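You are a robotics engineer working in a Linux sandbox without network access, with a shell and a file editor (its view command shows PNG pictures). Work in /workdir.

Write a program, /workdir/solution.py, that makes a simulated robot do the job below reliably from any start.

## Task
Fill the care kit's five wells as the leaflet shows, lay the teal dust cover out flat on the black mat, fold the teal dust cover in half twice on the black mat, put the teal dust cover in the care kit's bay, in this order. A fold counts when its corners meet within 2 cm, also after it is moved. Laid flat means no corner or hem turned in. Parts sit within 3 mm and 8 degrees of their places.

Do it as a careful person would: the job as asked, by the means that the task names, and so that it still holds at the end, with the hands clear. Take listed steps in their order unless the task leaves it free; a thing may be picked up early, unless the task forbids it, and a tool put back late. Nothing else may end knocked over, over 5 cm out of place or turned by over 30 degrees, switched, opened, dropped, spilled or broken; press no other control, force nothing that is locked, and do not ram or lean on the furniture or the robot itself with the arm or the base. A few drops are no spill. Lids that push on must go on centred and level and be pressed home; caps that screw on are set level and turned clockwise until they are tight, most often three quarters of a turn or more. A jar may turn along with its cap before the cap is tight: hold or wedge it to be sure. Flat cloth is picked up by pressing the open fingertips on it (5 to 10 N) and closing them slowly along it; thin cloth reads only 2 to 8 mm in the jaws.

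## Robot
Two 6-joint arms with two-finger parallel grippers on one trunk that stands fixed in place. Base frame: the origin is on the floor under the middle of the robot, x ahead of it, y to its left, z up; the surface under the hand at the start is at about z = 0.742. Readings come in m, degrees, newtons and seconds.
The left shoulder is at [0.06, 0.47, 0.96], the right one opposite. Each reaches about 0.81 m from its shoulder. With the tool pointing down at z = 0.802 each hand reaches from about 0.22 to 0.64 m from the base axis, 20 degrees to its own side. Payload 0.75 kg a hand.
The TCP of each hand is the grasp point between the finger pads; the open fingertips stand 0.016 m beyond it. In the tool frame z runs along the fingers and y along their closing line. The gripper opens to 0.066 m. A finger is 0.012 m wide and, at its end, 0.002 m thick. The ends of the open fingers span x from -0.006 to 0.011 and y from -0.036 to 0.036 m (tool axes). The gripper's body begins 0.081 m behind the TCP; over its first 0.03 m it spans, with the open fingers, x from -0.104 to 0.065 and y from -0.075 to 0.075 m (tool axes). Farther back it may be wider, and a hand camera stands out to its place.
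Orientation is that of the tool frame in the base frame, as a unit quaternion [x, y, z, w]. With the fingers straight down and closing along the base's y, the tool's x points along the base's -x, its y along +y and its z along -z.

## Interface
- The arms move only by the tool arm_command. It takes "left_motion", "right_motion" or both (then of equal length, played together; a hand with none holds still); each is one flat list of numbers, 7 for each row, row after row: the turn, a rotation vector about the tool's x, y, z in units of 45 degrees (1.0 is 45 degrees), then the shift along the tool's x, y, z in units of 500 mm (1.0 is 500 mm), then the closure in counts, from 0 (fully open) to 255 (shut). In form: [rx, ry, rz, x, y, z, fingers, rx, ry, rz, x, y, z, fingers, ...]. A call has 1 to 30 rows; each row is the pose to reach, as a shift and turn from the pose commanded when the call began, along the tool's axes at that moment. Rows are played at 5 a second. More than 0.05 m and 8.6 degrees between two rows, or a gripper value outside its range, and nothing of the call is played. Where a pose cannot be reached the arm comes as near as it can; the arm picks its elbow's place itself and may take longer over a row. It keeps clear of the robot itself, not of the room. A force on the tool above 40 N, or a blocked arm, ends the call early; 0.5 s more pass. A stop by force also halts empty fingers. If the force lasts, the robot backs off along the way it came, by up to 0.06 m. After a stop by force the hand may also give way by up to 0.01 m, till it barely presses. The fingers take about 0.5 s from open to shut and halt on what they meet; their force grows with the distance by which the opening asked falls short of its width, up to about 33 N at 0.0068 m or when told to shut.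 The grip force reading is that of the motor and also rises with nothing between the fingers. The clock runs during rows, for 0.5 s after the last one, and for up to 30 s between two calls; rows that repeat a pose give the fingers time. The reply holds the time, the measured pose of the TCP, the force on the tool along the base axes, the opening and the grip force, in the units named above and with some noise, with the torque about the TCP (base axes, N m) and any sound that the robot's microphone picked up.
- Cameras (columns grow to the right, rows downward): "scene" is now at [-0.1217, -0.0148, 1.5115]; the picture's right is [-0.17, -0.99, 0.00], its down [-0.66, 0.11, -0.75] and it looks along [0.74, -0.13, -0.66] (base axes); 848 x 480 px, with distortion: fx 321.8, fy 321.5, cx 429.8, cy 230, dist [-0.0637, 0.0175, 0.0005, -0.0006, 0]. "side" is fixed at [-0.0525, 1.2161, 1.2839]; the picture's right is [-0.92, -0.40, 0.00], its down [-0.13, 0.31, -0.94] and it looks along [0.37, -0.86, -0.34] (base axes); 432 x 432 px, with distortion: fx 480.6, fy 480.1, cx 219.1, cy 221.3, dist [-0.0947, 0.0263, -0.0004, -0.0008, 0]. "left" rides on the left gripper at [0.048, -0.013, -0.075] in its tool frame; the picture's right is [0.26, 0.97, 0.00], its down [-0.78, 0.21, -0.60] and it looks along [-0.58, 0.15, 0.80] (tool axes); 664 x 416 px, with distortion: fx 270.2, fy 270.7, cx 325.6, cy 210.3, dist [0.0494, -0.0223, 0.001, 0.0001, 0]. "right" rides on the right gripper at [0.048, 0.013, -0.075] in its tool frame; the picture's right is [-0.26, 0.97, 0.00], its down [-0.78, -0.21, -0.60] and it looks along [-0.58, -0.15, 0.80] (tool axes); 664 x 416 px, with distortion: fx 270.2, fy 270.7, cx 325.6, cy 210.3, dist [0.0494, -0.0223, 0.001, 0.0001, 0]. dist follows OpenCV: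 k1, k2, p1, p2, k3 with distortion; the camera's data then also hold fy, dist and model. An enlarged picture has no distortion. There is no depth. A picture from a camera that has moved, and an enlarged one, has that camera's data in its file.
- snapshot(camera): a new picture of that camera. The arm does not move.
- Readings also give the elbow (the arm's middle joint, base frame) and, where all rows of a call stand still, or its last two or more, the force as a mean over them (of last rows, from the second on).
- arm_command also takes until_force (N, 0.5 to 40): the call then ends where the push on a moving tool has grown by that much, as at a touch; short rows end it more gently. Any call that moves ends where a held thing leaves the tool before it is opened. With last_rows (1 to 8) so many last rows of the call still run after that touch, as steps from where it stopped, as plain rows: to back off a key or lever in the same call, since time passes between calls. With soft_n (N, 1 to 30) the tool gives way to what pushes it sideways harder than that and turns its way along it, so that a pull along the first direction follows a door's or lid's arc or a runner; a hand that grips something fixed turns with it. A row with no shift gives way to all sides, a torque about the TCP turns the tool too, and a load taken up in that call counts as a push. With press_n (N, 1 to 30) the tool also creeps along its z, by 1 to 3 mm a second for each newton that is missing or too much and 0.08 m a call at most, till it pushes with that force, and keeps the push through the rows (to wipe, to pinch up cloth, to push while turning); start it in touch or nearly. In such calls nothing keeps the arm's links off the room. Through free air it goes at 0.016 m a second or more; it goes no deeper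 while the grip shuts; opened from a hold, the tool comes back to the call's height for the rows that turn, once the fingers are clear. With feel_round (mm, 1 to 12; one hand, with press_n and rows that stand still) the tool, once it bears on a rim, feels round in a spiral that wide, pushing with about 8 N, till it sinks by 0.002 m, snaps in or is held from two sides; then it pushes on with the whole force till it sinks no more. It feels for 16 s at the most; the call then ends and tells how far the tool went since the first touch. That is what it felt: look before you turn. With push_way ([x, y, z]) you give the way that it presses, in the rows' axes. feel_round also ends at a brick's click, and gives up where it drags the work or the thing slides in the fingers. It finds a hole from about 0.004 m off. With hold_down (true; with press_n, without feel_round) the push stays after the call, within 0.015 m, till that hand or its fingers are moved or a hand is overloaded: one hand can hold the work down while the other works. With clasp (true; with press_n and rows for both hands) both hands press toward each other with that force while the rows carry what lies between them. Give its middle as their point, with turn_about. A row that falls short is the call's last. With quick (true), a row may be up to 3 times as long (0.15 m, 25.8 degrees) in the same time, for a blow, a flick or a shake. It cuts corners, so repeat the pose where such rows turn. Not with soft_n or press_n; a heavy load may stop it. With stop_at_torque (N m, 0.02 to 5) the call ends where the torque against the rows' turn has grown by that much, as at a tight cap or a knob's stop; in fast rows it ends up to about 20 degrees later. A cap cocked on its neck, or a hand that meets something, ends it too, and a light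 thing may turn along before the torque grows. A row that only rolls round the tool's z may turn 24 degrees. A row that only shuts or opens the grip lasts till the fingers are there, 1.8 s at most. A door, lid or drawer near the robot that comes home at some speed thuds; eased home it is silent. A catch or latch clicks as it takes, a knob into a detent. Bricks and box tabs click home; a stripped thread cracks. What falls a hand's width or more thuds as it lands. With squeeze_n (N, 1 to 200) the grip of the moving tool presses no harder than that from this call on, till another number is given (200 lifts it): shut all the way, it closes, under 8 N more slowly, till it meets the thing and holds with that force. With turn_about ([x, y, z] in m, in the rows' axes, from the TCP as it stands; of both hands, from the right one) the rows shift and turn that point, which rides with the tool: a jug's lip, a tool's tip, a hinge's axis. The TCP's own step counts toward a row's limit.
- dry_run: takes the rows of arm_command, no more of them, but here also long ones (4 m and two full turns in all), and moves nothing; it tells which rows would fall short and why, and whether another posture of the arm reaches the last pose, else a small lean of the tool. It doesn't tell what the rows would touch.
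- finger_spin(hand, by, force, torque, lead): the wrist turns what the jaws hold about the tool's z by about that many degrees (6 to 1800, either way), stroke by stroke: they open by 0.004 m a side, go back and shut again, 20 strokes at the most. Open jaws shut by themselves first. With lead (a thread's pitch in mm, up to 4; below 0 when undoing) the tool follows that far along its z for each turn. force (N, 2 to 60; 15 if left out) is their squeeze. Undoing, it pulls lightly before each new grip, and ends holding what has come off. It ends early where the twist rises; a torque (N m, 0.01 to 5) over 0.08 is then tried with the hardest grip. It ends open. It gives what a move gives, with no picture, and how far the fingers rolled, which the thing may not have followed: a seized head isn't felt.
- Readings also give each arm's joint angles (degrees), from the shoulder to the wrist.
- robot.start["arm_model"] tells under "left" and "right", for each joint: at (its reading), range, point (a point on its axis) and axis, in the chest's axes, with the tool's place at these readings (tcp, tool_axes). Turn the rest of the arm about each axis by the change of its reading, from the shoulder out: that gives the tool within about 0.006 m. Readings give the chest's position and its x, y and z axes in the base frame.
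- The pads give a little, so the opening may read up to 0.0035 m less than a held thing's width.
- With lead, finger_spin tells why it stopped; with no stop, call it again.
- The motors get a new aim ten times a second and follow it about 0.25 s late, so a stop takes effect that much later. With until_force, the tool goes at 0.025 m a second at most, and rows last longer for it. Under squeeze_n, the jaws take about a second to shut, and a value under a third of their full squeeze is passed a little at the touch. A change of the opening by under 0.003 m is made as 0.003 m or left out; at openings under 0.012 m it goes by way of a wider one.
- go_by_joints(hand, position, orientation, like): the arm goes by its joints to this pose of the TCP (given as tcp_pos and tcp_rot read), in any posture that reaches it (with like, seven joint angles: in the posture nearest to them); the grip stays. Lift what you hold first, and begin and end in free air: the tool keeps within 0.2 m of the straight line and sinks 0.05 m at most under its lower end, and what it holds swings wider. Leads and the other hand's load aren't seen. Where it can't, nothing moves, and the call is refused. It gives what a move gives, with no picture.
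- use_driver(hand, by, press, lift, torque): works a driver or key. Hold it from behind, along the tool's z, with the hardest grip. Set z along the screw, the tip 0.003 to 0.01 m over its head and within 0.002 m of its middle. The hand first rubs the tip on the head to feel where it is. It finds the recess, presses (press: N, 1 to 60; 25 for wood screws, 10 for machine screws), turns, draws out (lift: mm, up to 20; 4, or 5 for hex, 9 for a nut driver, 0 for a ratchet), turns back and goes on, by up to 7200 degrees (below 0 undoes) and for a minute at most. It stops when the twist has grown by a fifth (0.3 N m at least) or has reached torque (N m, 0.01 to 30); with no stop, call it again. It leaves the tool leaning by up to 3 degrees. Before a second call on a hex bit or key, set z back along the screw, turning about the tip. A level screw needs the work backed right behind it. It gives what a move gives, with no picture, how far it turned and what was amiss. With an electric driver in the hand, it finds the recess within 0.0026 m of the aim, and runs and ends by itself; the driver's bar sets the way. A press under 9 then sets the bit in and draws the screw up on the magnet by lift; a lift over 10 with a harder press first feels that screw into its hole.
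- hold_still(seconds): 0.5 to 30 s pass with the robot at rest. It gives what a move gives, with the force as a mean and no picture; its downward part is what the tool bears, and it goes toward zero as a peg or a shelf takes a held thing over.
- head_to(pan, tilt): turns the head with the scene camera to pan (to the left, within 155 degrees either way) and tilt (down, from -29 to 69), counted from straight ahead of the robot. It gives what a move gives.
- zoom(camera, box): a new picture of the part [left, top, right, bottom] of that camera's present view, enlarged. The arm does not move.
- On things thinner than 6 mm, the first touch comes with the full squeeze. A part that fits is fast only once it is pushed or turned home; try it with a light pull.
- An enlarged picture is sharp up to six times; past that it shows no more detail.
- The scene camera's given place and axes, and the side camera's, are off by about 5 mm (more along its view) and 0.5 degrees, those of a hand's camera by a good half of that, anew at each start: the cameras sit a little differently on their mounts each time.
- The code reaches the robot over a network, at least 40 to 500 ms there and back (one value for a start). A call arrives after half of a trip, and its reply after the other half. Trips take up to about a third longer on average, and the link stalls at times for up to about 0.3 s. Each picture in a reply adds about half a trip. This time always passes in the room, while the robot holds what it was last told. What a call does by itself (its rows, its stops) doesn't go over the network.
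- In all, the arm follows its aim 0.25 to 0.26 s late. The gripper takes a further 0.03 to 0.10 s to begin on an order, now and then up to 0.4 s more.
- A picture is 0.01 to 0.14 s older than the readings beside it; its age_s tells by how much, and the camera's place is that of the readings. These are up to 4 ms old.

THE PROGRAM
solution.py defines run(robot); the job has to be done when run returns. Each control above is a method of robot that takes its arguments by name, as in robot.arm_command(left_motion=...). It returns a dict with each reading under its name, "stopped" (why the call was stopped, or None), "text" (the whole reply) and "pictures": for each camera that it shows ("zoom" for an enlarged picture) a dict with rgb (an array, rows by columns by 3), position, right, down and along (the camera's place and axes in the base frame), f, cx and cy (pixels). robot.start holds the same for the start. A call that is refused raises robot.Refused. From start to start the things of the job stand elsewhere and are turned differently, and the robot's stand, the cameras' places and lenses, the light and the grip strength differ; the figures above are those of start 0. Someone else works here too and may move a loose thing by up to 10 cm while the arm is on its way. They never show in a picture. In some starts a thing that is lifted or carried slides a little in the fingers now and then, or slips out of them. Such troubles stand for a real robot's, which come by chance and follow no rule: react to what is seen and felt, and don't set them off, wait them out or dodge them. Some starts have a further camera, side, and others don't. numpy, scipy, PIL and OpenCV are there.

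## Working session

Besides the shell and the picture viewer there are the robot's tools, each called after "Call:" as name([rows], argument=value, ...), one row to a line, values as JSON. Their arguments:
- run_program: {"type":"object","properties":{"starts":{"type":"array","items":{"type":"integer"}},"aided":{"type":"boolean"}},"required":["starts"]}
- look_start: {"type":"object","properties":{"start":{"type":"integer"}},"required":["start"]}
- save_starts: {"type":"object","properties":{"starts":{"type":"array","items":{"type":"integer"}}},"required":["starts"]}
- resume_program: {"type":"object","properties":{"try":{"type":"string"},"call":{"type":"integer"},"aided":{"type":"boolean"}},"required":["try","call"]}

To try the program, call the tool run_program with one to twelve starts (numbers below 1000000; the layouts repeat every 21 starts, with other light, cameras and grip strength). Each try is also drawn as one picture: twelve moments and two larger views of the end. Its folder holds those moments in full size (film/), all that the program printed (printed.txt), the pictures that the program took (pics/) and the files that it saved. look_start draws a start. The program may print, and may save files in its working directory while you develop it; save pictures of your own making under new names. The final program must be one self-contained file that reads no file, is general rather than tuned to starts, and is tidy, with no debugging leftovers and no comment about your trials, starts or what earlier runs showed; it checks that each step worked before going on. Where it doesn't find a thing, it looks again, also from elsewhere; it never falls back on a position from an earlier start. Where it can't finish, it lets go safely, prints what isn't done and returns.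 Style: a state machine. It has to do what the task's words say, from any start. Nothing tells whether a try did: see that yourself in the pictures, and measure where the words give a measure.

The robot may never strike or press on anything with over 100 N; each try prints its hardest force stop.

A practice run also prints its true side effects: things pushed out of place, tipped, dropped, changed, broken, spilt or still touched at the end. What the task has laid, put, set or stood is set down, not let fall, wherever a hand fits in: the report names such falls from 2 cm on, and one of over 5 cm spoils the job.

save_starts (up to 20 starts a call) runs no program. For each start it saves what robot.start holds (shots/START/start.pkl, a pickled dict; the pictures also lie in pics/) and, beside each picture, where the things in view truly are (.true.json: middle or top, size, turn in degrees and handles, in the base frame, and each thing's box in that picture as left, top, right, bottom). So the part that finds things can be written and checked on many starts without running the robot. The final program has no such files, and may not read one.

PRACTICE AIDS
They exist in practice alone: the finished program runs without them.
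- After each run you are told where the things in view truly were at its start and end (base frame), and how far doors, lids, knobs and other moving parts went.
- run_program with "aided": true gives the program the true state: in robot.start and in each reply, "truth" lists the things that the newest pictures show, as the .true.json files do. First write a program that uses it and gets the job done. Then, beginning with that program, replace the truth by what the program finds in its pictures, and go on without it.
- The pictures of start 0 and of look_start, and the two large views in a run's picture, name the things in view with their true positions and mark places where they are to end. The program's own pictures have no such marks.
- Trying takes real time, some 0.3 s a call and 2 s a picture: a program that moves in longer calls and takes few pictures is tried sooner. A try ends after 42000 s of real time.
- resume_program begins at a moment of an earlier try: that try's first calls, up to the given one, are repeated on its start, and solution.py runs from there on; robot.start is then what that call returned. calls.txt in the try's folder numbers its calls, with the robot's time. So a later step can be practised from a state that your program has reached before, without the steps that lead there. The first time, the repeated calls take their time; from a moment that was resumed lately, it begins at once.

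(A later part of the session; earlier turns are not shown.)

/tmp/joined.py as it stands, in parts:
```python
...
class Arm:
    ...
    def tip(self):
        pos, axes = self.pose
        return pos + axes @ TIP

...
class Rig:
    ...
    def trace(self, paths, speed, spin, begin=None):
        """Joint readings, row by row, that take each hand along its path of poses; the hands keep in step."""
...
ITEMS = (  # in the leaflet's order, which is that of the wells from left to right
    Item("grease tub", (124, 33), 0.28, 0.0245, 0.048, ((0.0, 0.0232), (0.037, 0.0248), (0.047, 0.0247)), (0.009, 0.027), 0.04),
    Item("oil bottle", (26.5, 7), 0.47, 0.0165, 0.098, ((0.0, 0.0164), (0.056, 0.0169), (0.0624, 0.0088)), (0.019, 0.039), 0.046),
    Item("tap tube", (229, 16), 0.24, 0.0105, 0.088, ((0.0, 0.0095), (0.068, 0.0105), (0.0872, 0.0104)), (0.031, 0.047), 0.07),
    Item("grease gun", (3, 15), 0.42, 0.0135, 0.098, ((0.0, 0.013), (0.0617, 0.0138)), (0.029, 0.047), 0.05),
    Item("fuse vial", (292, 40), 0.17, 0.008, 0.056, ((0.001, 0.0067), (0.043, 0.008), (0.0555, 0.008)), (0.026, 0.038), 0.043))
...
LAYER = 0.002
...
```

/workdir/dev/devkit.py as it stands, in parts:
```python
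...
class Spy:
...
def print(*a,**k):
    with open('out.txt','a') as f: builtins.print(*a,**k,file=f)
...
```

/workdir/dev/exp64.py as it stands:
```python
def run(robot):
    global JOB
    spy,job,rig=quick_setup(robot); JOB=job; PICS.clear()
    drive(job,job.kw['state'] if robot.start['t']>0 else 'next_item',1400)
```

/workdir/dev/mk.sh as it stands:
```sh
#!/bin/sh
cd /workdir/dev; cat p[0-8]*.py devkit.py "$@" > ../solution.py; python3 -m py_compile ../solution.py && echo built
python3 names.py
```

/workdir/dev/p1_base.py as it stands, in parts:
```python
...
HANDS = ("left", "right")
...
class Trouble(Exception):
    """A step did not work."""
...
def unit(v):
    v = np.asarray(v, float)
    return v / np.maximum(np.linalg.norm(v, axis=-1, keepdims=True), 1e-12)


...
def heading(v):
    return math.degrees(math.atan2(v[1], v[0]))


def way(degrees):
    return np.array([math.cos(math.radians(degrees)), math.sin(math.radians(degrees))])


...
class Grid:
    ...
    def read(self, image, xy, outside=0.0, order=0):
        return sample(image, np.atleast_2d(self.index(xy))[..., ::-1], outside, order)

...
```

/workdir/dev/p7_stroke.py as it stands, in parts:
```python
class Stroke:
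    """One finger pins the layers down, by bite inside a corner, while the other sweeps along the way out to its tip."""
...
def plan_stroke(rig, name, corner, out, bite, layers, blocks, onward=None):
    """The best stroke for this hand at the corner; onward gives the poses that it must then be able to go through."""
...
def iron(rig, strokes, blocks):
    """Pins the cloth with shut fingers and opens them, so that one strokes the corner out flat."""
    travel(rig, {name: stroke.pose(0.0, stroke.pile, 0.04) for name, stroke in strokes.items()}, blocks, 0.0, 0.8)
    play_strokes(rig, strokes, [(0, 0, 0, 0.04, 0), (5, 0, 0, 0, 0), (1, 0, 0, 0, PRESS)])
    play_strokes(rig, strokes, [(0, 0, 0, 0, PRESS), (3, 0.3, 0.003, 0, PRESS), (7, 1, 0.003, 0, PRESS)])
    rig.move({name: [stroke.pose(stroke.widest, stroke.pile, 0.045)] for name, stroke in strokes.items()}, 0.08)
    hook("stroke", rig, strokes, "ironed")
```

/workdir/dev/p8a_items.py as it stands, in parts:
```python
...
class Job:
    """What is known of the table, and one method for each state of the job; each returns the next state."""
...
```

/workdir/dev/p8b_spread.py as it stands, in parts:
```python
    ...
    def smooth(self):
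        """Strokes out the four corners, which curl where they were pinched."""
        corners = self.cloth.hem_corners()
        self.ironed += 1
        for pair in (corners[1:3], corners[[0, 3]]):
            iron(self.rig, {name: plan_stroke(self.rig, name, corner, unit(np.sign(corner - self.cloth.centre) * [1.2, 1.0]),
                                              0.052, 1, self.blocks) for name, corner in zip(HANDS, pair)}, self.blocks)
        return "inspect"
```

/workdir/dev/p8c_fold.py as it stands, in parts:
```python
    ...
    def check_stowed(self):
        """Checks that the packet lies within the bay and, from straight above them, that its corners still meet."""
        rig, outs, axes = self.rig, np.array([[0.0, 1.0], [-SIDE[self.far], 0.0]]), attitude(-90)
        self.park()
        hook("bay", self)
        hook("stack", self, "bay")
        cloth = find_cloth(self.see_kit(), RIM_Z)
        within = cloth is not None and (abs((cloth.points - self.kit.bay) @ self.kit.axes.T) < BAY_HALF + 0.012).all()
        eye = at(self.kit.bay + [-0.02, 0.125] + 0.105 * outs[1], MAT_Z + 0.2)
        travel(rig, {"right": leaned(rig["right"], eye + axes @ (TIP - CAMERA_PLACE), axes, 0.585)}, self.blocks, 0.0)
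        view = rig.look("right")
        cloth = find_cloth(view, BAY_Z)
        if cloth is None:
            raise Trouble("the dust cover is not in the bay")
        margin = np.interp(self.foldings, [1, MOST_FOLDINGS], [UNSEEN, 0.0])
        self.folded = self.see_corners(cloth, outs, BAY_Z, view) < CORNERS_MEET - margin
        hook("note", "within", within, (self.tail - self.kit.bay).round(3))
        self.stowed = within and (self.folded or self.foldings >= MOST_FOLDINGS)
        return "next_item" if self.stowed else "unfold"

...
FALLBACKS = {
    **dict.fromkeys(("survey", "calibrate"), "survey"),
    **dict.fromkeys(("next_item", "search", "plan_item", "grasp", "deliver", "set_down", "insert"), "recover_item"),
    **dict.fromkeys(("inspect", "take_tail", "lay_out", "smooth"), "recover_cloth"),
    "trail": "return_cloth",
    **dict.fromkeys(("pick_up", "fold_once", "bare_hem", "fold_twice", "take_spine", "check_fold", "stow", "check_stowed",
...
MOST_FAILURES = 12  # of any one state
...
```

```bash
cd /workdir/dev; sed -i 's/< BAY_HALF + 0.012).all()/< BAY_HALF + 0.018).all()/' p8c_fold.py; grep -n "TABLE_EDGE\|minimize\|onward" p[0-8]*.py; cat p7_stroke.py; sed -n 28,60p devkit.py | cut -c1-220; sed -n 60,380p p8a_items.py
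```

```text
p1_base.py:10:from scipy.optimize import least_squares, minimize
p1_base.py:21:TABLE_EDGE = 0.23  # from the middle of the mat toward the robot
p7_stroke.py:21:def plan_stroke(rig, name, corner, out, bite, layers, blocks, onward=None):
p7_stroke.py:22:    """The best stroke for this hand at the corner; onward gives the poses that it must then be able to go through."""
p7_stroke.py:39:                if onward is not None:
p7_stroke.py:40:                    rig.trace({name: onward(stroke)}, 0.2, 60, {name: postures[-1]})


class Stroke:
    """One finger pins the layers down, by bite inside a corner, while the other sweeps along the way out to its tip."""

    def __init__(self, arm, corner, out, bite, layers, steepest, still, tilt):
        self.arm, self.corner, self.out, self.bite = arm, corner, out, bite
        self.steepest, self.still, self.tilt = math.radians(steepest), still, tilt
        self.pin, self.pile = corner - bite * out, min(LAYER * layers, 0.007)
        self.azimuth, self.widest = heading(out) + 90 * still, min(bite + 0.011, 0.062)

    def pose(self, opening, sweeping=0.0, rise=0.0):
        """The pose at this opening, with the sweeping finger so high above the mat, or as near to that as it comes."""
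        bank = float(np.clip(math.atan2(self.pile - sweeping, max(opening, 0.004)), -self.steepest, self.steepest))
        height = self.pile - opening * math.sin(bank) / 2 + 0.002 * abs(math.sin(bank))
        height += 0.005 * abs(math.sin(math.radians(self.tilt))) + rise
        return tip_pose(at(self.pin + self.out * opening * math.cos(bank) / 2, MAT_Z + height),
                        attitude(self.azimuth, self.tilt, self.still * math.degrees(bank)))


def plan_stroke(rig, name, corner, out, bite, layers, blocks, onward=None):
    """The best stroke for this hand at the corner; onward gives the poses that it must then be able to go through."""
    arm, options, bank = rig[name], [], min(6 * layers, 24)
    for off, share, still, tilt in itertools.product(range(-32, 33, 8), (1, 0.75, 0.5), (1, -1), range(-48, 49, 4)):
        stroke = Stroke(arm, corner, way(heading(out) + off), bite, layers, share * bank, still, tilt)
        swing = wrap(stroke.azimuth - arm.bearing(corner))
        if abs(swing) < 165 and arm.stretch(*stroke.pose(0.0)) < 0.588:
            poses = [stroke.pose(opening) for opening in (stroke.widest, 0.015, 0.0)]
            stretch = max(arm.stretch(*pose) for pose in poses)
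            cost = (off / 14) ** 2 + 4 * (1 - share) + (tilt / 25) ** 2 + (swing / 80) ** 2 + 80 * max(stretch - 0.57, 0)
            options += [(cost, stroke, poses)] * bool(stretch < 0.588)
    for bend, (_, stroke, poses) in itertools.product((0.5, 0.3), sorted(options, key=lambda option: option[0])):
        if any(hand_gap(pose, opening, blocks) < 0.004 or deck_gap(pose) < 0.02
               for pose, opening in zip(poses, (stroke.widest, 0.015, 0.0))):
            continue
        postures = [arm.posture(*pose) for pose in poses]
        if all(q is not None and abs(q[5]) < 2.88 and q[4] > bend and forearm_gap(arm, q, blocks) > 0.01 for q in postures):
            try:
                if onward is not None:
                    rig.trace({name: onward(stroke)}, 0.2, 60, {name: postures[-1]})
                return stroke
            except Trouble:
                continue
    raise Trouble(f"the {name} hand cannot work at the corner at {np.round(corner, 3)}")


def play_strokes(rig, strokes, keys):
    """Takes the hands through keys of (rows to get there, share of the widest opening, the sweeping finger's
    height over the pinning one or None for on the mat, height of both, force)."""
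    tracks, shares = {}, []
    for name, stroke in strokes.items():
        arm, postures = rig[name], [rig[name].q]
        marks = np.array([(share, 0.0 if over is None else stroke.pile + over, *rest) for _, share, over, *rest in keys])
        steps = np.vstack([np.linspace(a, b, key[0] + 1)[1:] for a, b, key in zip(marks, marks[1:], keys[1:])])
        for share, sweeping, rise, _ in steps:
            q = arm.solve(*stroke.pose(share * stroke.widest, sweeping, rise), postures[-1])
            postures.append(postures[-1] if q is None else q)
        tracks[name], shares = rig.aims(name, postures), steps[:, 0]
        for row, q, (share, _, _, force) in zip(tracks[name], postures[1:], steps):
            pos, _, points, ways = arm.chain(q)
            row[:6] -= force * Arm.jacobian(pos, points, ways)[2] / STIFFNESS
            row[6] = counts(share * stroke.widest)
    done = 0
    while done < len(shares) and not rig.send({name: track[done:] for name, track in tracks.items()}):
        reached = np.mean([rig[name].opening / stroke.widest for name, stroke in strokes.items()])
        done = max(done + 3, int(np.argmin(abs(shares - reached))))


def iron(rig, strokes, blocks):
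    """Pins the cloth with shut fingers and opens them, so that one strokes the corner out flat."""
    travel(rig, {name: stroke.pose(0.0, stroke.pile, 0.04) for name, stroke in strokes.items()}, blocks, 0.0, 0.8)
    play_strokes(rig, strokes, [(0, 0, 0, 0.04, 0), (5, 0, 0, 0, 0), (1, 0, 0, 0, PRESS)])
    play_strokes(rig, strokes, [(0, 0, 0, 0, PRESS), (3, 0.3, 0.003, 0, PRESS), (7, 1, 0.003, 0, PRESS)])
    rig.move({name: [stroke.pose(stroke.widest, stroke.pile, 0.045)] for name, stroke in strokes.items()}, 0.08)
    hook("stroke", rig, strokes, "ironed")
    return cam
def start_key(robot):
    s=robot.start['pictures']['scene']; return '%.1f_%.1f_%.1f'%(s['f'],s['cx'],s['cy'])
def ckpt(job,**kw):
    rig=job.rig; spy=rig.robot; rig.robot=None; head=rig.head
    if head is not None: rig.head=copy.copy(head); rig.head.rgb=None
    with open('ckpt_%d.pkl'%spy.n,'wb') as f: pickle.dump(dict(key=np.r_[spy.t,spy.last['left_tcp_pos'],spy.last['right_tcp_pos']],n=spy.n,blob=dumps(job),kw=kw),f)
    rig.robot=spy; rig.head=head
class _P(pickle.Pickler):
    def persistent_id(s,o):
        if isinstance(o,type) and globals().get(o.__name__) is o and o.__module__==Job.__module__: return o.__name__
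class _U(pickle.Unpickler):
    def persistent_load(s,n): return globals()[n]
def dumps(o):
    b=io.BytesIO(); _P(b,protocol=2).dump(o); return b.getvalue()
def loads(b): return _U(io.BytesIO(b)).load()
def resumed(robot):
    st=robot.start; key=np.r_[st['t'],st['left_tcp_pos'],st['right_tcp_pos']]; best=None
    for fn in glob.glob('/workdir/runs/*/ckpt_*.pkl'):
        d=pickle.load(open(fn,'rb')); e=abs(d['key']-key)@np.r_[.01,np.ones(6)]
        if best is None or e<best[0]: best=e,fn,d
    print('resumed from',best[:2]); job=loads(best[2]['blob']); spy=Spy(robot); spy.n=best[2]['n']; job.rig.robot=spy; job.rig.note(dict(st,stopped=None)); job.kw=best[2]['kw']
    return spy,job,job.rig
def use_cal(job,fn):
    d=pickle.load(open(fn,'rb')); rig=job.rig
    for h in HANDS: rig[h].fit=d[h]
    job.mat=Mat(*d['mat']); rig.head_turn,rig.head_shift=d['head']; rig.look('scene')
def quick_setup(robot):
    if robot.start['t']>0: return resumed(robot)
    spy=Spy(robot); job=Job(spy); rig=job.rig; fn='/workdir/dev/cache/cal_%s.pkl'%start_key(robot)
    job.survey()
    if os.path.exists(fn): use_cal(job,fn)
    else:
            if mat is None:
                continue
            camera = rig.enlarge(at(mat.outline(0.04), MAT_Z))
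            fitted = fit_head(camera, mat)
            if fitted is not None:
                true, self.mat = fitted
                rig.head_turn, rig.head_shift = camera.axes.T @ true.axes, (true.pos - camera.pos) @ camera.axes
                rig.head = rig.head.placed(true.axes, true.pos)
                return "calibrate"
        raise Trouble("the black mat is not in sight")

    def calibrate(self):
        """Fits each arm's model to its hand camera's pictures of the mat."""
        rig = self.rig
        for name in HANDS:
            arm, cameras = rig[name], []
            for attempt in range(3):
                for q, _ in lookouts(arm, self.mat, 10 if attempt == 0 else 6, attempt):
                    rig.jump(name, q)
                    cameras.append(rig.look(name))
                misfit = fit_arm(arm, self.mat, cameras)
                if misfit < 0.5:
                    break
            else:
                raise Trouble(f"the {name} arm could not be calibrated")
            hook("note", name, "calibrated", misfit)
            rig.jump(name, arm.posture(*self.rest_pose(name)))
        return "next_item"

    def resting(self, names):
        """The rest poses of those of these hands that are elsewhere."""
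        return {name: self.rest_pose(name) for name in names if length(self.rig[name].pose[0] - self.rest_pose(name)[0]) > 0.04}

    def park(self, names=HANDS):
        if self.resting(names):
            travel(self.rig, self.resting(names), self.blocks)

    # ------------------------------------------------------------ filling the wells

    def on_table(self, point):
        x, y = self.mat.local(point)
        return -0.24 < x < 0.42 and abs(y) < 0.7 and all(block.aside(np.asarray(point)) > 0 for block in self.leaflet)

    def base_at(self, point):
        """The height of what would bear a thing here; None off the table."""
        if not self.on_table(point):
            return None
        if self.kit.block.aside(point) < 0:
            return FLOOR_Z if (point[:2] - self.kit.centre) @ self.kit.axes[0] > 0.035 else WELL_Z + 0.002
        return MAT_Z if (abs(self.mat.local(point)) < MAT_HALF).all() else TABLE_Z

    def around(self, number):
        """All that stands on the table, but for this item and the case."""
        return self.leaflet + self.heap_block + [block_of(ITEMS[k], place) for k, place in self.places.items() if k != number]

    def screens(self, kit):
        return [hull_points(ITEMS[k], kit.seat(k), WELL_Z - FLOOR_Z + 0.004) for k in self.packed]

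    def see_half(self, side):
        corners = self.mat.place([[x, side * y] for x in (-0.24, 0.27) for y in (-0.1, 0.66)])
        return self.rig.enlarge(np.vstack([at(corners, TABLE_Z), at(corners, TABLE_Z + 0.08)]))

    def see_kit(self):
        """Finds the case; returns the picture that shows it."""
        for side in (-1, 1, -1):
            camera = self.see_half(side)
            for guess in filter(None, (find_kit(camera, self.on_table), self.kit)):
                kit, shares = fit_kit(camera, guess, self.screens(guess))
                if shares.sum() > 1.2:
                    self.kit = kit
                    hook("kit", self, camera, shares)
                    return camera
        raise Trouble("the care kit is not in sight")

    def seated(self, camera, number):
        item, seat = ITEMS[number], self.kit.seat(number)
        sighting = sight_near(camera, item, seat, 0.0)
        if sighting is None:
            return False
        place, share = fit_place(item, [sighting], seat, np.diag([0.0007, 0.0007, 0.01]))
        hook("seated", self, number, place.foot - seat.foot, share)
        shift = place.foot - seat.foot
        return share > (0.2 if number in self.packed else 0.3) and length(shift[:2]) < 0.005 and -0.014 < shift[2] < 0.007

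    def see_table(self):
        """Finds the leaflet, the case, the containers and the heap of the dust cover."""
        self.leaflet = self.leaflet or find_leaflet(self.rig.head, self.mat)
        cameras = [self.see_kit()]
        self.packed = {k for k in range(len(ITEMS)) if self.seated(cameras[0], k)}
        self.places = {k: self.kit.seat(k) for k in self.packed}
        if len(self.packed) < len(ITEMS):
            cameras.append(self.see_half(1))
            hook("left", self, cameras[1])
            self.see_items(cameras)
            heaps = [find_cloth(camera) for camera in cameras]
            self.heap_block = [Heap(heap) for heap in heaps if heap is not None]
        else:
            self.heap_block = []
        self.blocks = self.around(None) + [self.kit.block]

    def see_items(self, cameras):
        for k in set(range(len(ITEMS))) - set(self.places):
            fits = [fit for fit in (find_item(camera, ITEMS[k], self.base_at) for camera in cameras) if fit]
            if fits:
                self.places[k] = max(fits, key=lambda fit: fit[0])[1]
                hook("found", self, k, fits)

    def next_item(self):
        """Checks all five wells, and turns to the first container that is not in its own."""
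        self.park()
        self.see_table()
        waiting = [k for k in range(len(ITEMS)) if k not in self.packed and self.tries[k] < MOST_ITEM_TRIES]
        if not waiting:
            self.heap_block = []
            self.blocks = self.around(None) + [self.kit.block]
            return "report" if self.stowed else "inspect"
        self.number = min(waiting, key=lambda k: self.tries[k] // 3)
        self.tries[self.number] += 1
        return "plan_item" if self.number in self.places else "search"

    def search(self):
        """Looks for a container with the hand cameras, from above."""
        rig, (x, y) = self.rig, self.mat.centre
        for name, spot in (("left", (x - 0.1, y + 0.45)), ("left", (x + 0.05, y + 0.3)), ("left", (x, max(y, 0.0))),
                           ("right", (x, min(y, 0.0))), ("right", (x - 0.05, y - 0.4))):
            goal = leaned(rig[name], at(spot, 0.98), attitude(rig[name].bearing(spot), -10))
            travel(rig, {name: goal, **self.resting([OTHER[name]])}, self.blocks, FULL_OPENING)
            self.see_items([rig.look(name)])
            if self.number in self.places:
                return "plan_item"
        self.tries[self.number] += 3
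        raise Trouble(f"the {ITEMS[self.number].name} is not in sight")

    def free_spots(self, item, blocks, cost):
        """Level places with room round them, the cheapest first."""
        spots = Grid(self.mat.centre - [0.17, 0.25], self.mat.centre + [0.14, 0.58], 0.02).xy.reshape(-1, 2)
        room = np.min([block.aside(spots) for block in blocks], 0) - item.radius
        edge = abs((abs(self.mat.local(spots)) - MAT_HALF).max(1)) - item.radius
        costs = np.where((room > 0.025) & (edge > 0.006), cost(spots) + 40 * np.maximum(0.07 - room, 0), np.inf)
        return [at(spots[k], self.base_at(spots[k])) for k in np.argsort(costs)[:24] if costs[k] < np.inf]

    def moves(self):
        """Ways to get the container into its well or nearer to that, the most direct first."""
        item, place, seat = ITEMS[self.number], self.places[self.number], self.kit.seat(self.number)
        arms, others = list(self.rig.arms.values()), self.around(self.number)
        blocks = others + [self.kit.block] * bool(self.kit.block.aside(middle_of(item, place)) > 0)

        def stretch(spots):
            return sum(40 * np.maximum(length(spots - arm.shoulder[:2]) - 0.55, 0) for arm in arms) + 8 * abs(spots[:, 0] - 0.38)

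        if stands(place):
            yield plan_move(arms, item, place, seat, others, True)
        for spot in self.free_spots(item, others + [self.kit.block], stretch):
            move = length(spot - place.foot) > 0.03 and plan_move(arms, item, place, Place(spot, UP), blocks)
            if move and plan_move(arms, item, move.goal, seat, others, True):
                yield move
        near = self.free_spots(item, others + [self.kit.block],
                               lambda spots: 10 * length(spots - [0.38, np.clip(place.foot[1], -0.35, 0.45)]))[::3]
        for spot in near:
            yield plan_move(arms, item, place, Place(spot, UP), blocks)
        for spot, arm in itertools.product(near, arms):
            move = plan_move([arm], item, place, lying(item, spot, arm.bearing(spot) + 180, spot[2]), blocks)
            if move and plan_move(arms, item, move.goal, Place(spot, UP), others + [self.kit.block]):
                yield move

    def plan_item(self):
        moves = (move for move in self.moves() if move and (move.packs or not any(
            move.name == barred.name and length(move.goal.foot - barred.goal.foot) < 0.08 for barred in self.barred)))
        self.move = next(moves, None)
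        if self.move is None:
            self.tries[self.number] += 3
            raise Trouble(f"no hand can take the {ITEMS[self.number].name} where it is")
        hook("plan", self)
        return "grasp"

    def grasp(self):
        """Looks at the container again from just above, and takes it."""
        rig, move, item, place = self.rig, self.move, ITEMS[self.number], self.places[self.number]
        name, arm, opening = move.name, rig[move.name], clear_opening(item)
        upright_on_base = place.axis[2] > 0.999 and self.kit.block.aside(place.foot) > 0
        sightings = [] if upright_on_base else [sight_near(rig.enlarge(hull_points(item, place), 12), item, place, 0.01)]
        above = block_of(item, place).top + (0.015 if upright_on_base else 0.06)
        hover = lifted(arm, grip_pose(place, move.take, move.height, move.depth), above)
        self.blocks = self.around(None) + [self.kit.block]
        travel(rig, {name: hover, **self.resting([OTHER[name]])}, self.blocks, opening, 0.87)
        camera = rig.look(name)
        sightings.append(sight_near(camera, item, place, 0.01 if upright_on_base else 0.05))
        if None in sightings:
            raise Trouble(f"the {item.name} is no longer where it was")
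        if upright_on_base:
            seen, share = fit_place(item, sightings, place, 0.01 * np.eye(3)[:2])
        else:
            seen, share = fit_place(item, sightings, place, 0.02 * np.eye(3), 15 * np.eye(3))
        hook("grasp", self, camera, place, seen, share)
        if share < 0.3:
            raise Trouble(f"the {item.name} does not stand as it did")
        self.places[self.number] = seen
        if length(middle_of(item, seen) - middle_of(item, place)) > 0.01 or seen.axis @ place.axis < 0.985:
            self.tries[self.number] += 1
            return "plan_item" if self.tries[self.number] < MOST_ITEM_TRIES else "next_item"
        pose = grip_pose(seen, swing_onto(place.axis, seen.axis) @ move.take, move.height, move.depth)
        if not rig.move({name: [pose]}, 0.08):
            raise Trouble(f"the hand was stopped at the {item.name}")
        rig.settle({name: pose}, 0.0012, 2)
        for _ in range(2):
            if rig.jaws([name], 0.0, squeeze_n=SQUEEZE):
                break
        if not grips(arm, item):
            self.release(opening)
            raise Slip(f"the fingers missed the {item.name}")
        camera = rig.look(name)
        sighting = sight_near(camera, item, seen, 0.005)
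        if upright_on_base and sighting is not None:
            seen = fit_place(item, [sighting], seen, 0.0004 * np.eye(3)[:2])[0]
        self.load = Load(arm, item, seen, camera)
        hook("held", self, camera)
        return "deliver"

    def bring(self, place, axes):
        """Carries the load to this place in the air."""
        load, name = self.load, self.move.name
        goal = load.pose_for(place, axes)
        goal = leaned(load.arm, goal[0] + goal[1] @ TIP, goal[1], 0.587)
        postures = route(self.rig, {name: goal}, self.around(self.number) + [self.kit.block],
                         load.arm.tip[2] + np.arange(0.025, 0.2, 0.02), load.points)
        carry_along(self.rig, postures)
        if not load.held():
            raise Slip(f"the {load.item.name} has slipped")
        self.rig.arrive(postures)

    def deliver(self):
        """Carries the container to just above its goal, and looks how it sits in the hand."""
        move, load = self.move, self.load
        goal = self.kit.seat(self.number, WELL_Z + 0.032) if move.packs else Place(move.goal.foot + 0.02 * UP, move.goal.axis)
        self.bring(goal, move.put)
        camera = self.rig.look(move.name)
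        hook("over", self, camera)
        load.review(camera)
        if not move.packs:
            return "set_down"
        grown = load.item._replace(radius=load.item.radius + 0.0015)
        kit, shares = fit_kit(camera, self.kit, self.screens(self.kit) + [hull_points(grown, load.place, -0.002)])
        hook("wells", self, kit, shares)
        if shares[self.number] > 0.4 or shares.sum() > 0.8:
            self.kit = kit
            return "insert"
        self.see_kit()
        if length(self.kit.seat(self.number).foot[:2] - goal.foot[:2]) > 0.004:
            raise Trouble("the care kit is no longer where it was")
        return "insert"

    def lower(self, place, rows):
        """Takes the load on to a place just below; returns by how much it stays above it."""
        rig, name = self.rig, self.move.name
        rig.send({name: rig.creep(name, self.load.pose_for(place, self.move.put), rows)})
        hook("lowered", self, place)
        if not self.load.held():
            raise Slip(f"the {self.load.item.name} has slipped")
        return self.load.place.foot[2] - place.foot[2]

    def release(self, opening):
        name, self.load = self.move.name, None
        self.rig.move({name: [self.rig[name].pose]}, opening=opening, squeeze_n=200)

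    def set_down(self):
        goal = self.move.goal
        self.lower(Place(goal.foot + 0.006 * UP, goal.axis), 2)
        for depth in (0.002, 0.005):
            if self.lower(Place(goal.foot - depth * UP, goal.axis), 2) > 0.0015:
                break
        seen = self.load.place
        self.places[self.number] = Place(at(seen.foot, goal.foot[2]), goal.axis)
        self.release(clear_opening(ITEMS[self.number]))
        return "plan_item" if stands(goal) and self.tries[self.number] == 1 else "next_item"

    def feel_for_well(self):
        """Lets the foot of the load circle on the rim till it sinks; True if it has."""
        rig, load, name = self.rig, self.load, self.move.name
        rig.move({name: [load.arm.pose]})
        rig.send({name: [np.r_[load.arm.aim, load.arm.grip]] * 3}, press_n=9, feel_round=4, push_way=(-load.axis).tolist())
        load.arm.lose_aim()
        hook("felt", self)
        return not load.review(rig.look(name)) and load.place.foot[2] < WELL_Z - 0.003

    def insert(self):
        """Lowers the container into its well, feeling for it if it meets the rim, and presses it home."""
        rig, number, load, name = self.rig, self.number, self.load, self.move.name
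        for height, rows in ((0.015, 3), (0.007, 2)):
            self.lower(self.kit.seat(number, WELL_Z + height), rows)
        rig.settle({name: load.pose_for(self.kit.seat(number, WELL_Z + 0.005), self.move.put)}, 0.0008, 2)
        blocked = any(self.lower(self.kit.seat(number, WELL_Z - depth), 2) > 0.0027 for depth in (0.0, 0.0035, 0.008))
        if not blocked or self.feel_for_well():
            for depth in (0.002, 0.005):
                if self.lower(Place(at(load.place.foot, FLOOR_Z - depth), UP), 3) > 0.002:
                    break
            camera = rig.look(name)
            hook("home", self, camera)
            if not load.review(camera) and load.place.foot[2] < FLOOR_Z + 0.012:
                self.places[number] = self.kit.seat(number)
                self.packed.add(number)
                self.release(clear_opening(load.item, True))
                self.blocks = self.around(None) + [self.kit.block]
                return "next_item"
        self.tries[number] += 1
        if self.tries[number] >= MOST_ITEM_TRIES:
            raise Trouble(f"the {load.item.name} does not go into its well")
        return "deliver"

    def recover_item(self):
        """Puts back what the hand still holds, and starts on the container afresh."""
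        if self.load is not None and self.load.held():
            place = self.places[self.number]
            self.barred.append(self.move)
            self.bring(Place(place.foot + 0.02 * UP, place.axis), self.move.take)
            self.move = self.move._replace(goal=place, put=self.move.take, packs=False)
            self.set_down()
        elif self.load is not None:
            self.release(clear_opening(self.load.item))
            self.rig.wait(2.0)
        return "next_item"
```

```bash
cd /workdir/dev; sed -i 's/import least_squares, minimize/import least_squares/; /^TABLE_EDGE = /d' p1_base.py
python3 - <<'E'
s=open('p7_stroke.py').read()
s=s.replace('''def plan_stroke(rig, name, corner, out, bite, layers, blocks, onward=None):
    """The best stroke for this hand at the corner; onward gives the poses that it must then be able to go through."""
    arm, options, bank = rig[name], [], min(6 * layers, 24)
''','''def plan_stroke(arm, corner, out, blocks):
    """The best stroke for this arm at the corner."""
    options = []
''').replace("Stroke(arm, corner, way(heading(out) + off), bite, layers, share * bank, still, tilt)","Stroke(corner, way(heading(out) + off), 6 * share, still, tilt)")
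s=s.replace('''            try:
                if onward is not None:
                    rig.trace({name: onward(stroke)}, 0.2, 60, {name: postures[-1]})
                return stroke
            except Trouble:
                continue
    raise Trouble(f"the {name} hand''','''            return stroke
    raise Trouble(f"the {arm.name} hand''')
s=s.replace('''    """One finger pins the layers down, by bite inside a corner, while the other sweeps along the way out to its tip."""

    def __init__(self, arm, corner, out, bite, layers, steepest, still, tilt):
        self.arm, self.corner, self.out, self.bite = arm, corner, out, bite
        self.steepest, self.still, self.tilt = math.radians(steepest), still, tilt
        self.pin, self.pile = corner - bite * out, min(LAYER * layers, 0.007)
        self.azimuth, self.widest = heading(out) + 90 * still, min(bite + 0.011, 0.062)
''','''    """One finger pins the cloth down inside a corner, while the other sweeps along the way out to its tip."""

    def __init__(self, corner, out, steepest, still, tilt):
        self.out, self.steepest, self.still, self.tilt = out, math.radians(steepest), still, tilt
        self.pin, self.azimuth, self.widest = corner - 0.052 * out, heading(out) + 90 * still, 0.062
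''').replace('self.pile','LAYER').replace('stroke.pile','LAYER')
open('p7_stroke.py','w').write(s)
s=open('p8b_spread.py').read()
s=s.replace('''            iron(self.rig, {name: plan_stroke(self.rig, name, corner, unit(np.sign(corner - self.cloth.centre) * [1.2, 1.0]),
                                              0.052, 1, self.blocks) for name, corner in zip(HANDS, pair)}, self.blocks)
''','''            iron(self.rig, {name: plan_stroke(self.rig[name], corner, unit(np.sign(corner - self.cloth.centre) * [1.2, 1.0]), self.blocks)
                            for name, corner in zip(HANDS, pair)}, self.blocks)
''')
open('p8b_spread.py','w').write(s)
E
grep -n "stroke\.\(arm\|corner\|bite\|pile\)\|TABLE_EDGE\|minimize" p[0-8]*.py hooksm.py devkit.py mock*.py | head; sed -n 1,4p devkit.py; grep -n "def hook" -A12 hooksm.py | cut -c1-200 | head -40; grep -o 'hook("[a-z]*"' p[0-8]*.py | cut -d: -f2 | sort | uniq -c
```

```text
# ================= DEV
import pickle, time, os, json, io, glob
np.set_printoptions(precision=4,suppress=True,linewidth=200)
2:def hook(*a):
3-    try: hook1(*a)
4-    except Trouble as e: print('hook',e)
5-    except Exception:
6-        import traceback; print(traceback.format_exc())
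7-def seen(job): return job.rig.robot.thing('cover') is not None
8-def four(job):
9-    """near-left(top), far-left(bottom), near-right, far-right"""
10-    return mine(job)[job.order]
11-def I(a): return (np.asarray(a)*1e3).round().astype(int).tolist()
12-def ws(job): return [round(job.rig[h].opening*1e3,1) for h in (job.far,OTHER[job.far])]
13-def ctx(job): return dict(far=getattr(job,'far',None),mat=(job.mat.centre,job.mat.turn),C=four(job) if seen(job) and hasattr(job,'order') else None)
14-def around(p,dx,dy,zs): return np.array([[p[0]+a,p[1]+b,z] for a in(-dx,dx) for b in(-dy,dy) for z in zs])
--
20:def hook1(kind,*a):
21-    job=JOB; rig=job.rig
22-    if kind=='flat':
23-        C=mine(job); job.order=[int(np.argmax(C[:,:2]@v)) for v in ((-1,1),(1,1),(-1,-1),(1,-1))]; job.second=False; C=four(job)
24-        print('F flat z',I(C[:,2]-MAT_Z),'sides',I(length(C[[0,2,0,1]]-C[[1,3,2,3]])))
25-    elif kind in('ridge','pairs'):
26-        tag=a[1]+('2' if job.second and a[1][-1]!='2' else ''); m=(rig['left'].tip+rig['right'].tip)/2
27-        if tag=='ridge': keep(job,rig.enlarge(around(m,.17,.25,(MAT_Z,m[2]))),tag,**ctx(job))
28-        elif tag in('half','hanging'): return
29-        elif tag=='laid': rig.look('scene')
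30-        elif tag=='hanging2': keep(job,rig.enlarge(around(m,.04,.13,(m[2]+.02,m[2]-.25))),tag,**ctx(job))
31-        elif tag=='laid2': rig.look('scene')
32-        else:
      1 hook("astray"
      1 hook("bared"
      1 hook("bay"
      1 hook("close"
      1 hook("down"
      1 hook("ends"
      1 hook("felt"
      1 hook("flat"
      1 hook("found"
      1 hook("grasp"
      1 hook("held"
      1 hook("home"
      1 hook("hover"
      1 hook("hung"
      1 hook("kit"
      1 hook("laid"
      1 hook("left"
      1 hook("lift"
      1 hook("lowered"
     11 hook("note"
      1 hook("over"
      2 hook("pairs"
      1 hook("plan"
      1 hook("review"
      3 hook("ridge"
      1 hook("seated"
      1 hook("see"
      1 hook("shut"
      1 hook("spine"
      1 hook("spread"
      6 hook("stack"
      1 hook("strip"
      1 hook("stroke"
      1 hook("undrawn"
      1 hook("wells"
```

```bash
cd /workdir/dev; df -h /workdir | tail -1; cat > hooksu.py <<'E'

def I(a): return (np.asarray(a)*1e3).round().astype(int).tolist()
def hook(kind,*a):
    try:
        if kind=='note': print('  ',*a)
        elif kind=='close': print('F seen',('mat','bay')[a[1] is not None],round(a[3]*1e3,1) if a[3]<9 else a[3])
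        elif kind=='bared': print('F bared',I(list(a[2].values())))
        elif kind=='spine': print('F spine',round(a[0].rig['right'].opening*1e3,1))
        elif kind=='ridge' and a[1]!='half': print('F',a[1],[round(a[0].rig[h].opening*1e3,1) for h in HANDS])
        elif kind=='seated': print('   seated',a[1],I(a[2]),round(a[3],2))
        elif kind=='kit': print('   kit',a[0].kit.centre.round(4),round(heading(a[0].kit.axes[0]),1))
        elif kind=='plan': m=a[0].move; print('   plan',ITEMS[a[0].number].name,m.name,m.packs,a[0].places[a[0].number].foot.round(3),a[0].places[a[0].number].axis.round(2),m.goal.foot.round(3))
        elif kind=='review': print('   review',round(a[1],2),I(a[2]-a[0].foot),a[3])
        elif kind=='astray': print('   astray',a[1])
        elif kind=='felt': print('   felt')
        elif kind=='see' and a[0].cloth is not None: print('   see',a[2],a[0].rig.robot.n,round(a[0].cloth.area,4),a[0].cloth.centre.round(3))
    except Exception as e: print('hook',kind,e)
E
cat > exp68.py <<'E'

_ck=ckpt
def ckpt(job,**kw):
    if kw['state'] in('fold_once','stow','unfold','leave_cloth','recover_item','free_hands'): _ck(job,**kw)
def run(robot):
    global JOB
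    import traceback
    spy=Spy(robot); JOB=job=Job(spy); state='survey'; fails=collections.Counter(); t0=time.time()
    while state!='end':
        print('== STATE',state,spy.n,'t %.0f'%spy.t,time.strftime('%H:%M:%S')); ckpt(job,state=state)
        if time.time()-t0>5400 and state in('inspect','unfold'): print('F CAPPED'); break
        try: state=getattr(job,state)()
        except (Trouble,spy.Refused,ValueError,IndexError) as e:
            print('F SLIP' if isinstance(e,Slip) else 'F TROUBLE',state,e); fails[state]+=1
            if not isinstance(e,Trouble): print(traceback.format_exc())
            state=FALLBACKS[state] if fails[state]<MOST_FAILURES else 'give_up'
    print('== END',state,spy.n,spy.t)
E
grep -n "print" devkit.py | head -5 | cut -c1-200; grep -n "^def print\|^print\|open('out\|/workdir" devkit.py | cut -c1-220; ./mk.sh hooksm.py exp64.py;  timeout 550 python3 mock52.py "[0,2]" "Job.see_corners=lambda *a:0; Job.check_stowed=lambda s:None" | grep -v "^\[" | tail; ./mk.sh hooksu.py exp68.py; cat p7_stroke.py | head -36
```

```text
/dev/vda        252G   76G  6.1G  93% /
4:np.set_printoptions(precision=4,suppress=True,linewidth=200)
13:            if r.get('stopped'): print('   [stopped]',s.n,r['stopped'])
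15:                if 'out of reach' in line and k!='dry_run': print('   [reply]',s.n,line[:200])
17:                if 'short' in key or 'sound' in key or 'hear' in key: print('   [reply]',s.n,key,r[key])
49:    print('resumed from',best[:2]); job=loads(best[2]['blob']); spy=Spy(robot); spy.n=best[2]['n']; job.rig.robot=spy; job.rig.note(dict(st,stopped=None)); job.kw=best[2]['kw']
46:    for fn in glob.glob('/workdir/runs/*/ckpt_*.pkl'):
57:    spy=Spy(robot); job=Job(spy); rig=job.rig; fn='/workdir/dev/cache/cal_%s.pkl'%start_key(robot)
88:def print(*a,**k):
89:    with open('out.txt','a') as f: builtins.print(*a,**k,file=f)
95:        try: os.mkdir('/workdir/dev/cache/var_%s_%d'%(tag,k)); return k
built
undefined []
   fold_twice t97 g23 b16 l str 0.583 q5 0.39 ln 34 r str 0.580 q5 1.06 ln 8
   leans [array([ -0., -32.]), array([-0.,  0.])]
   ('swerve', np.float64(2.3784883346566232), np.float64(0.23999999999999985))
   ('handover', 0, 264.7324922514411, -34)
   take_spine t127 g20 b26 l str 0.567 q5 0.89 ln 34 r str 0.583 q5 0.87 ln 35
  packet on mat [-0.0053 -0.0056]
   check_fold t132 g99 b100 l str 0.411 q5 1.52 ln 0 r str 0.573 q5 1.03 ln 35
   ('swerve', np.float64(3.044892226457762), np.float64(0.23999999999999985))
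   stow t160 g-8 b100 l str 0.411 q5 1.52 ln 0 r str 0.578 q5 0.69 ln 35
   check_stowed t160 g90 b100 l str 0.411 q5 1.52 ln 0 r str 0.490 q5 1.27 ln 20
built
undefined []


class Stroke:
    """One finger pins the cloth down inside a corner, while the other sweeps along the way out to its tip."""

    def __init__(self, corner, out, steepest, still, tilt):
        self.out, self.steepest, self.still, self.tilt = out, math.radians(steepest), still, tilt
        self.pin, self.azimuth, self.widest = corner - 0.052 * out, heading(out) + 90 * still, 0.062

    def pose(self, opening, sweeping=0.0, rise=0.0):
        """The pose at this opening, with the sweeping finger so high above the mat, or as near to that as it comes."""
        bank = float(np.clip(math.atan2(LAYER - sweeping, max(opening, 0.004)), -self.steepest, self.steepest))
        height = LAYER - opening * math.sin(bank) / 2 + 0.002 * abs(math.sin(bank))
        height += 0.005 * abs(math.sin(math.radians(self.tilt))) + rise
        return tip_pose(at(self.pin + self.out * opening * math.cos(bank) / 2, MAT_Z + height),
                        attitude(self.azimuth, self.tilt, self.still * math.degrees(bank)))


def plan_stroke(arm, corner, out, blocks):
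    """The best stroke for this arm at the corner."""
    options = []
    for off, share, still, tilt in itertools.product(range(-32, 33, 8), (1, 0.75, 0.5), (1, -1), range(-48, 49, 4)):
        stroke = Stroke(corner, way(heading(out) + off), 6 * share, still, tilt)
        swing = wrap(stroke.azimuth - arm.bearing(corner))
        if abs(swing) < 165 and arm.stretch(*stroke.pose(0.0)) < 0.588:
            poses = [stroke.pose(opening) for opening in (stroke.widest, 0.015, 0.0)]
            stretch = max(arm.stretch(*pose) for pose in poses)
            cost = (off / 14) ** 2 + 4 * (1 - share) + (tilt / 25) ** 2 + (swing / 80) ** 2 + 80 * max(stretch - 0.57, 0)
            options += [(cost, stroke, poses)] * bool(stretch < 0.588)
    for bend, (_, stroke, poses) in itertools.product((0.5, 0.3), sorted(options, key=lambda option: option[0])):
        if any(hand_gap(pose, opening, blocks) < 0.004 or deck_gap(pose) < 0.02
               for pose, opening in zip(poses, (stroke.widest, 0.015, 0.0))):
            continue
        postures = [arm.posture(*pose) for pose in poses]
        if all(q is not None and abs(q[5]) < 2.88 and q[4] > bend and forearm_gap(arm, q, blocks) > 0.01 for q in postures):
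            return stroke
```

```bash
cd /workdir; du -sh runs dev pics shots 2>/dev/null; find runs -name 'ckpt_*.pkl' -printf '%s\n' | awk '{s+=$1}END{print "ckpt GB",s/1e9,NR}'; find runs -name 'log.pkl' -printf '%s\n' | awk '{s+=$1}END{print "log GB",s/1e9,NR}'; du -shc runs/137_*/pics | tail -1
```

```text
74G	runs
2.7M	dev
11M	pics
102M	shots
ckpt GB 71.7114 8139
log GB 4.10879 313
728M	total
```

```bash
cd /workdir; find runs -name 'ckpt_*.pkl' -not -path 'runs/139_*' -not -path 'runs/138_*' -delete; df -h /workdir | tail -1; cd dev; python3 - <<'E'
import re
s=open('../solution.py').read()
# the unaided driver needs none of the helpers that read files
import ast
L=s.split('\n'); drop=set()
for n in ast.parse(s).body:
    if isinstance(n,ast.FunctionDef) and n.name in('resumed','use_cal','quick_setup','variant','clear_items'): drop|=set(range(n.lineno-1,n.end_lineno))
s='\n'.join(l for i,l in enumerate(L) if i not in drop); assert '/workdir' not in s
open('../solution.py','w').write(s); compile(s,'s','exec')
E
```

```text
/dev/vda        252G   13G   69G  16% /
```

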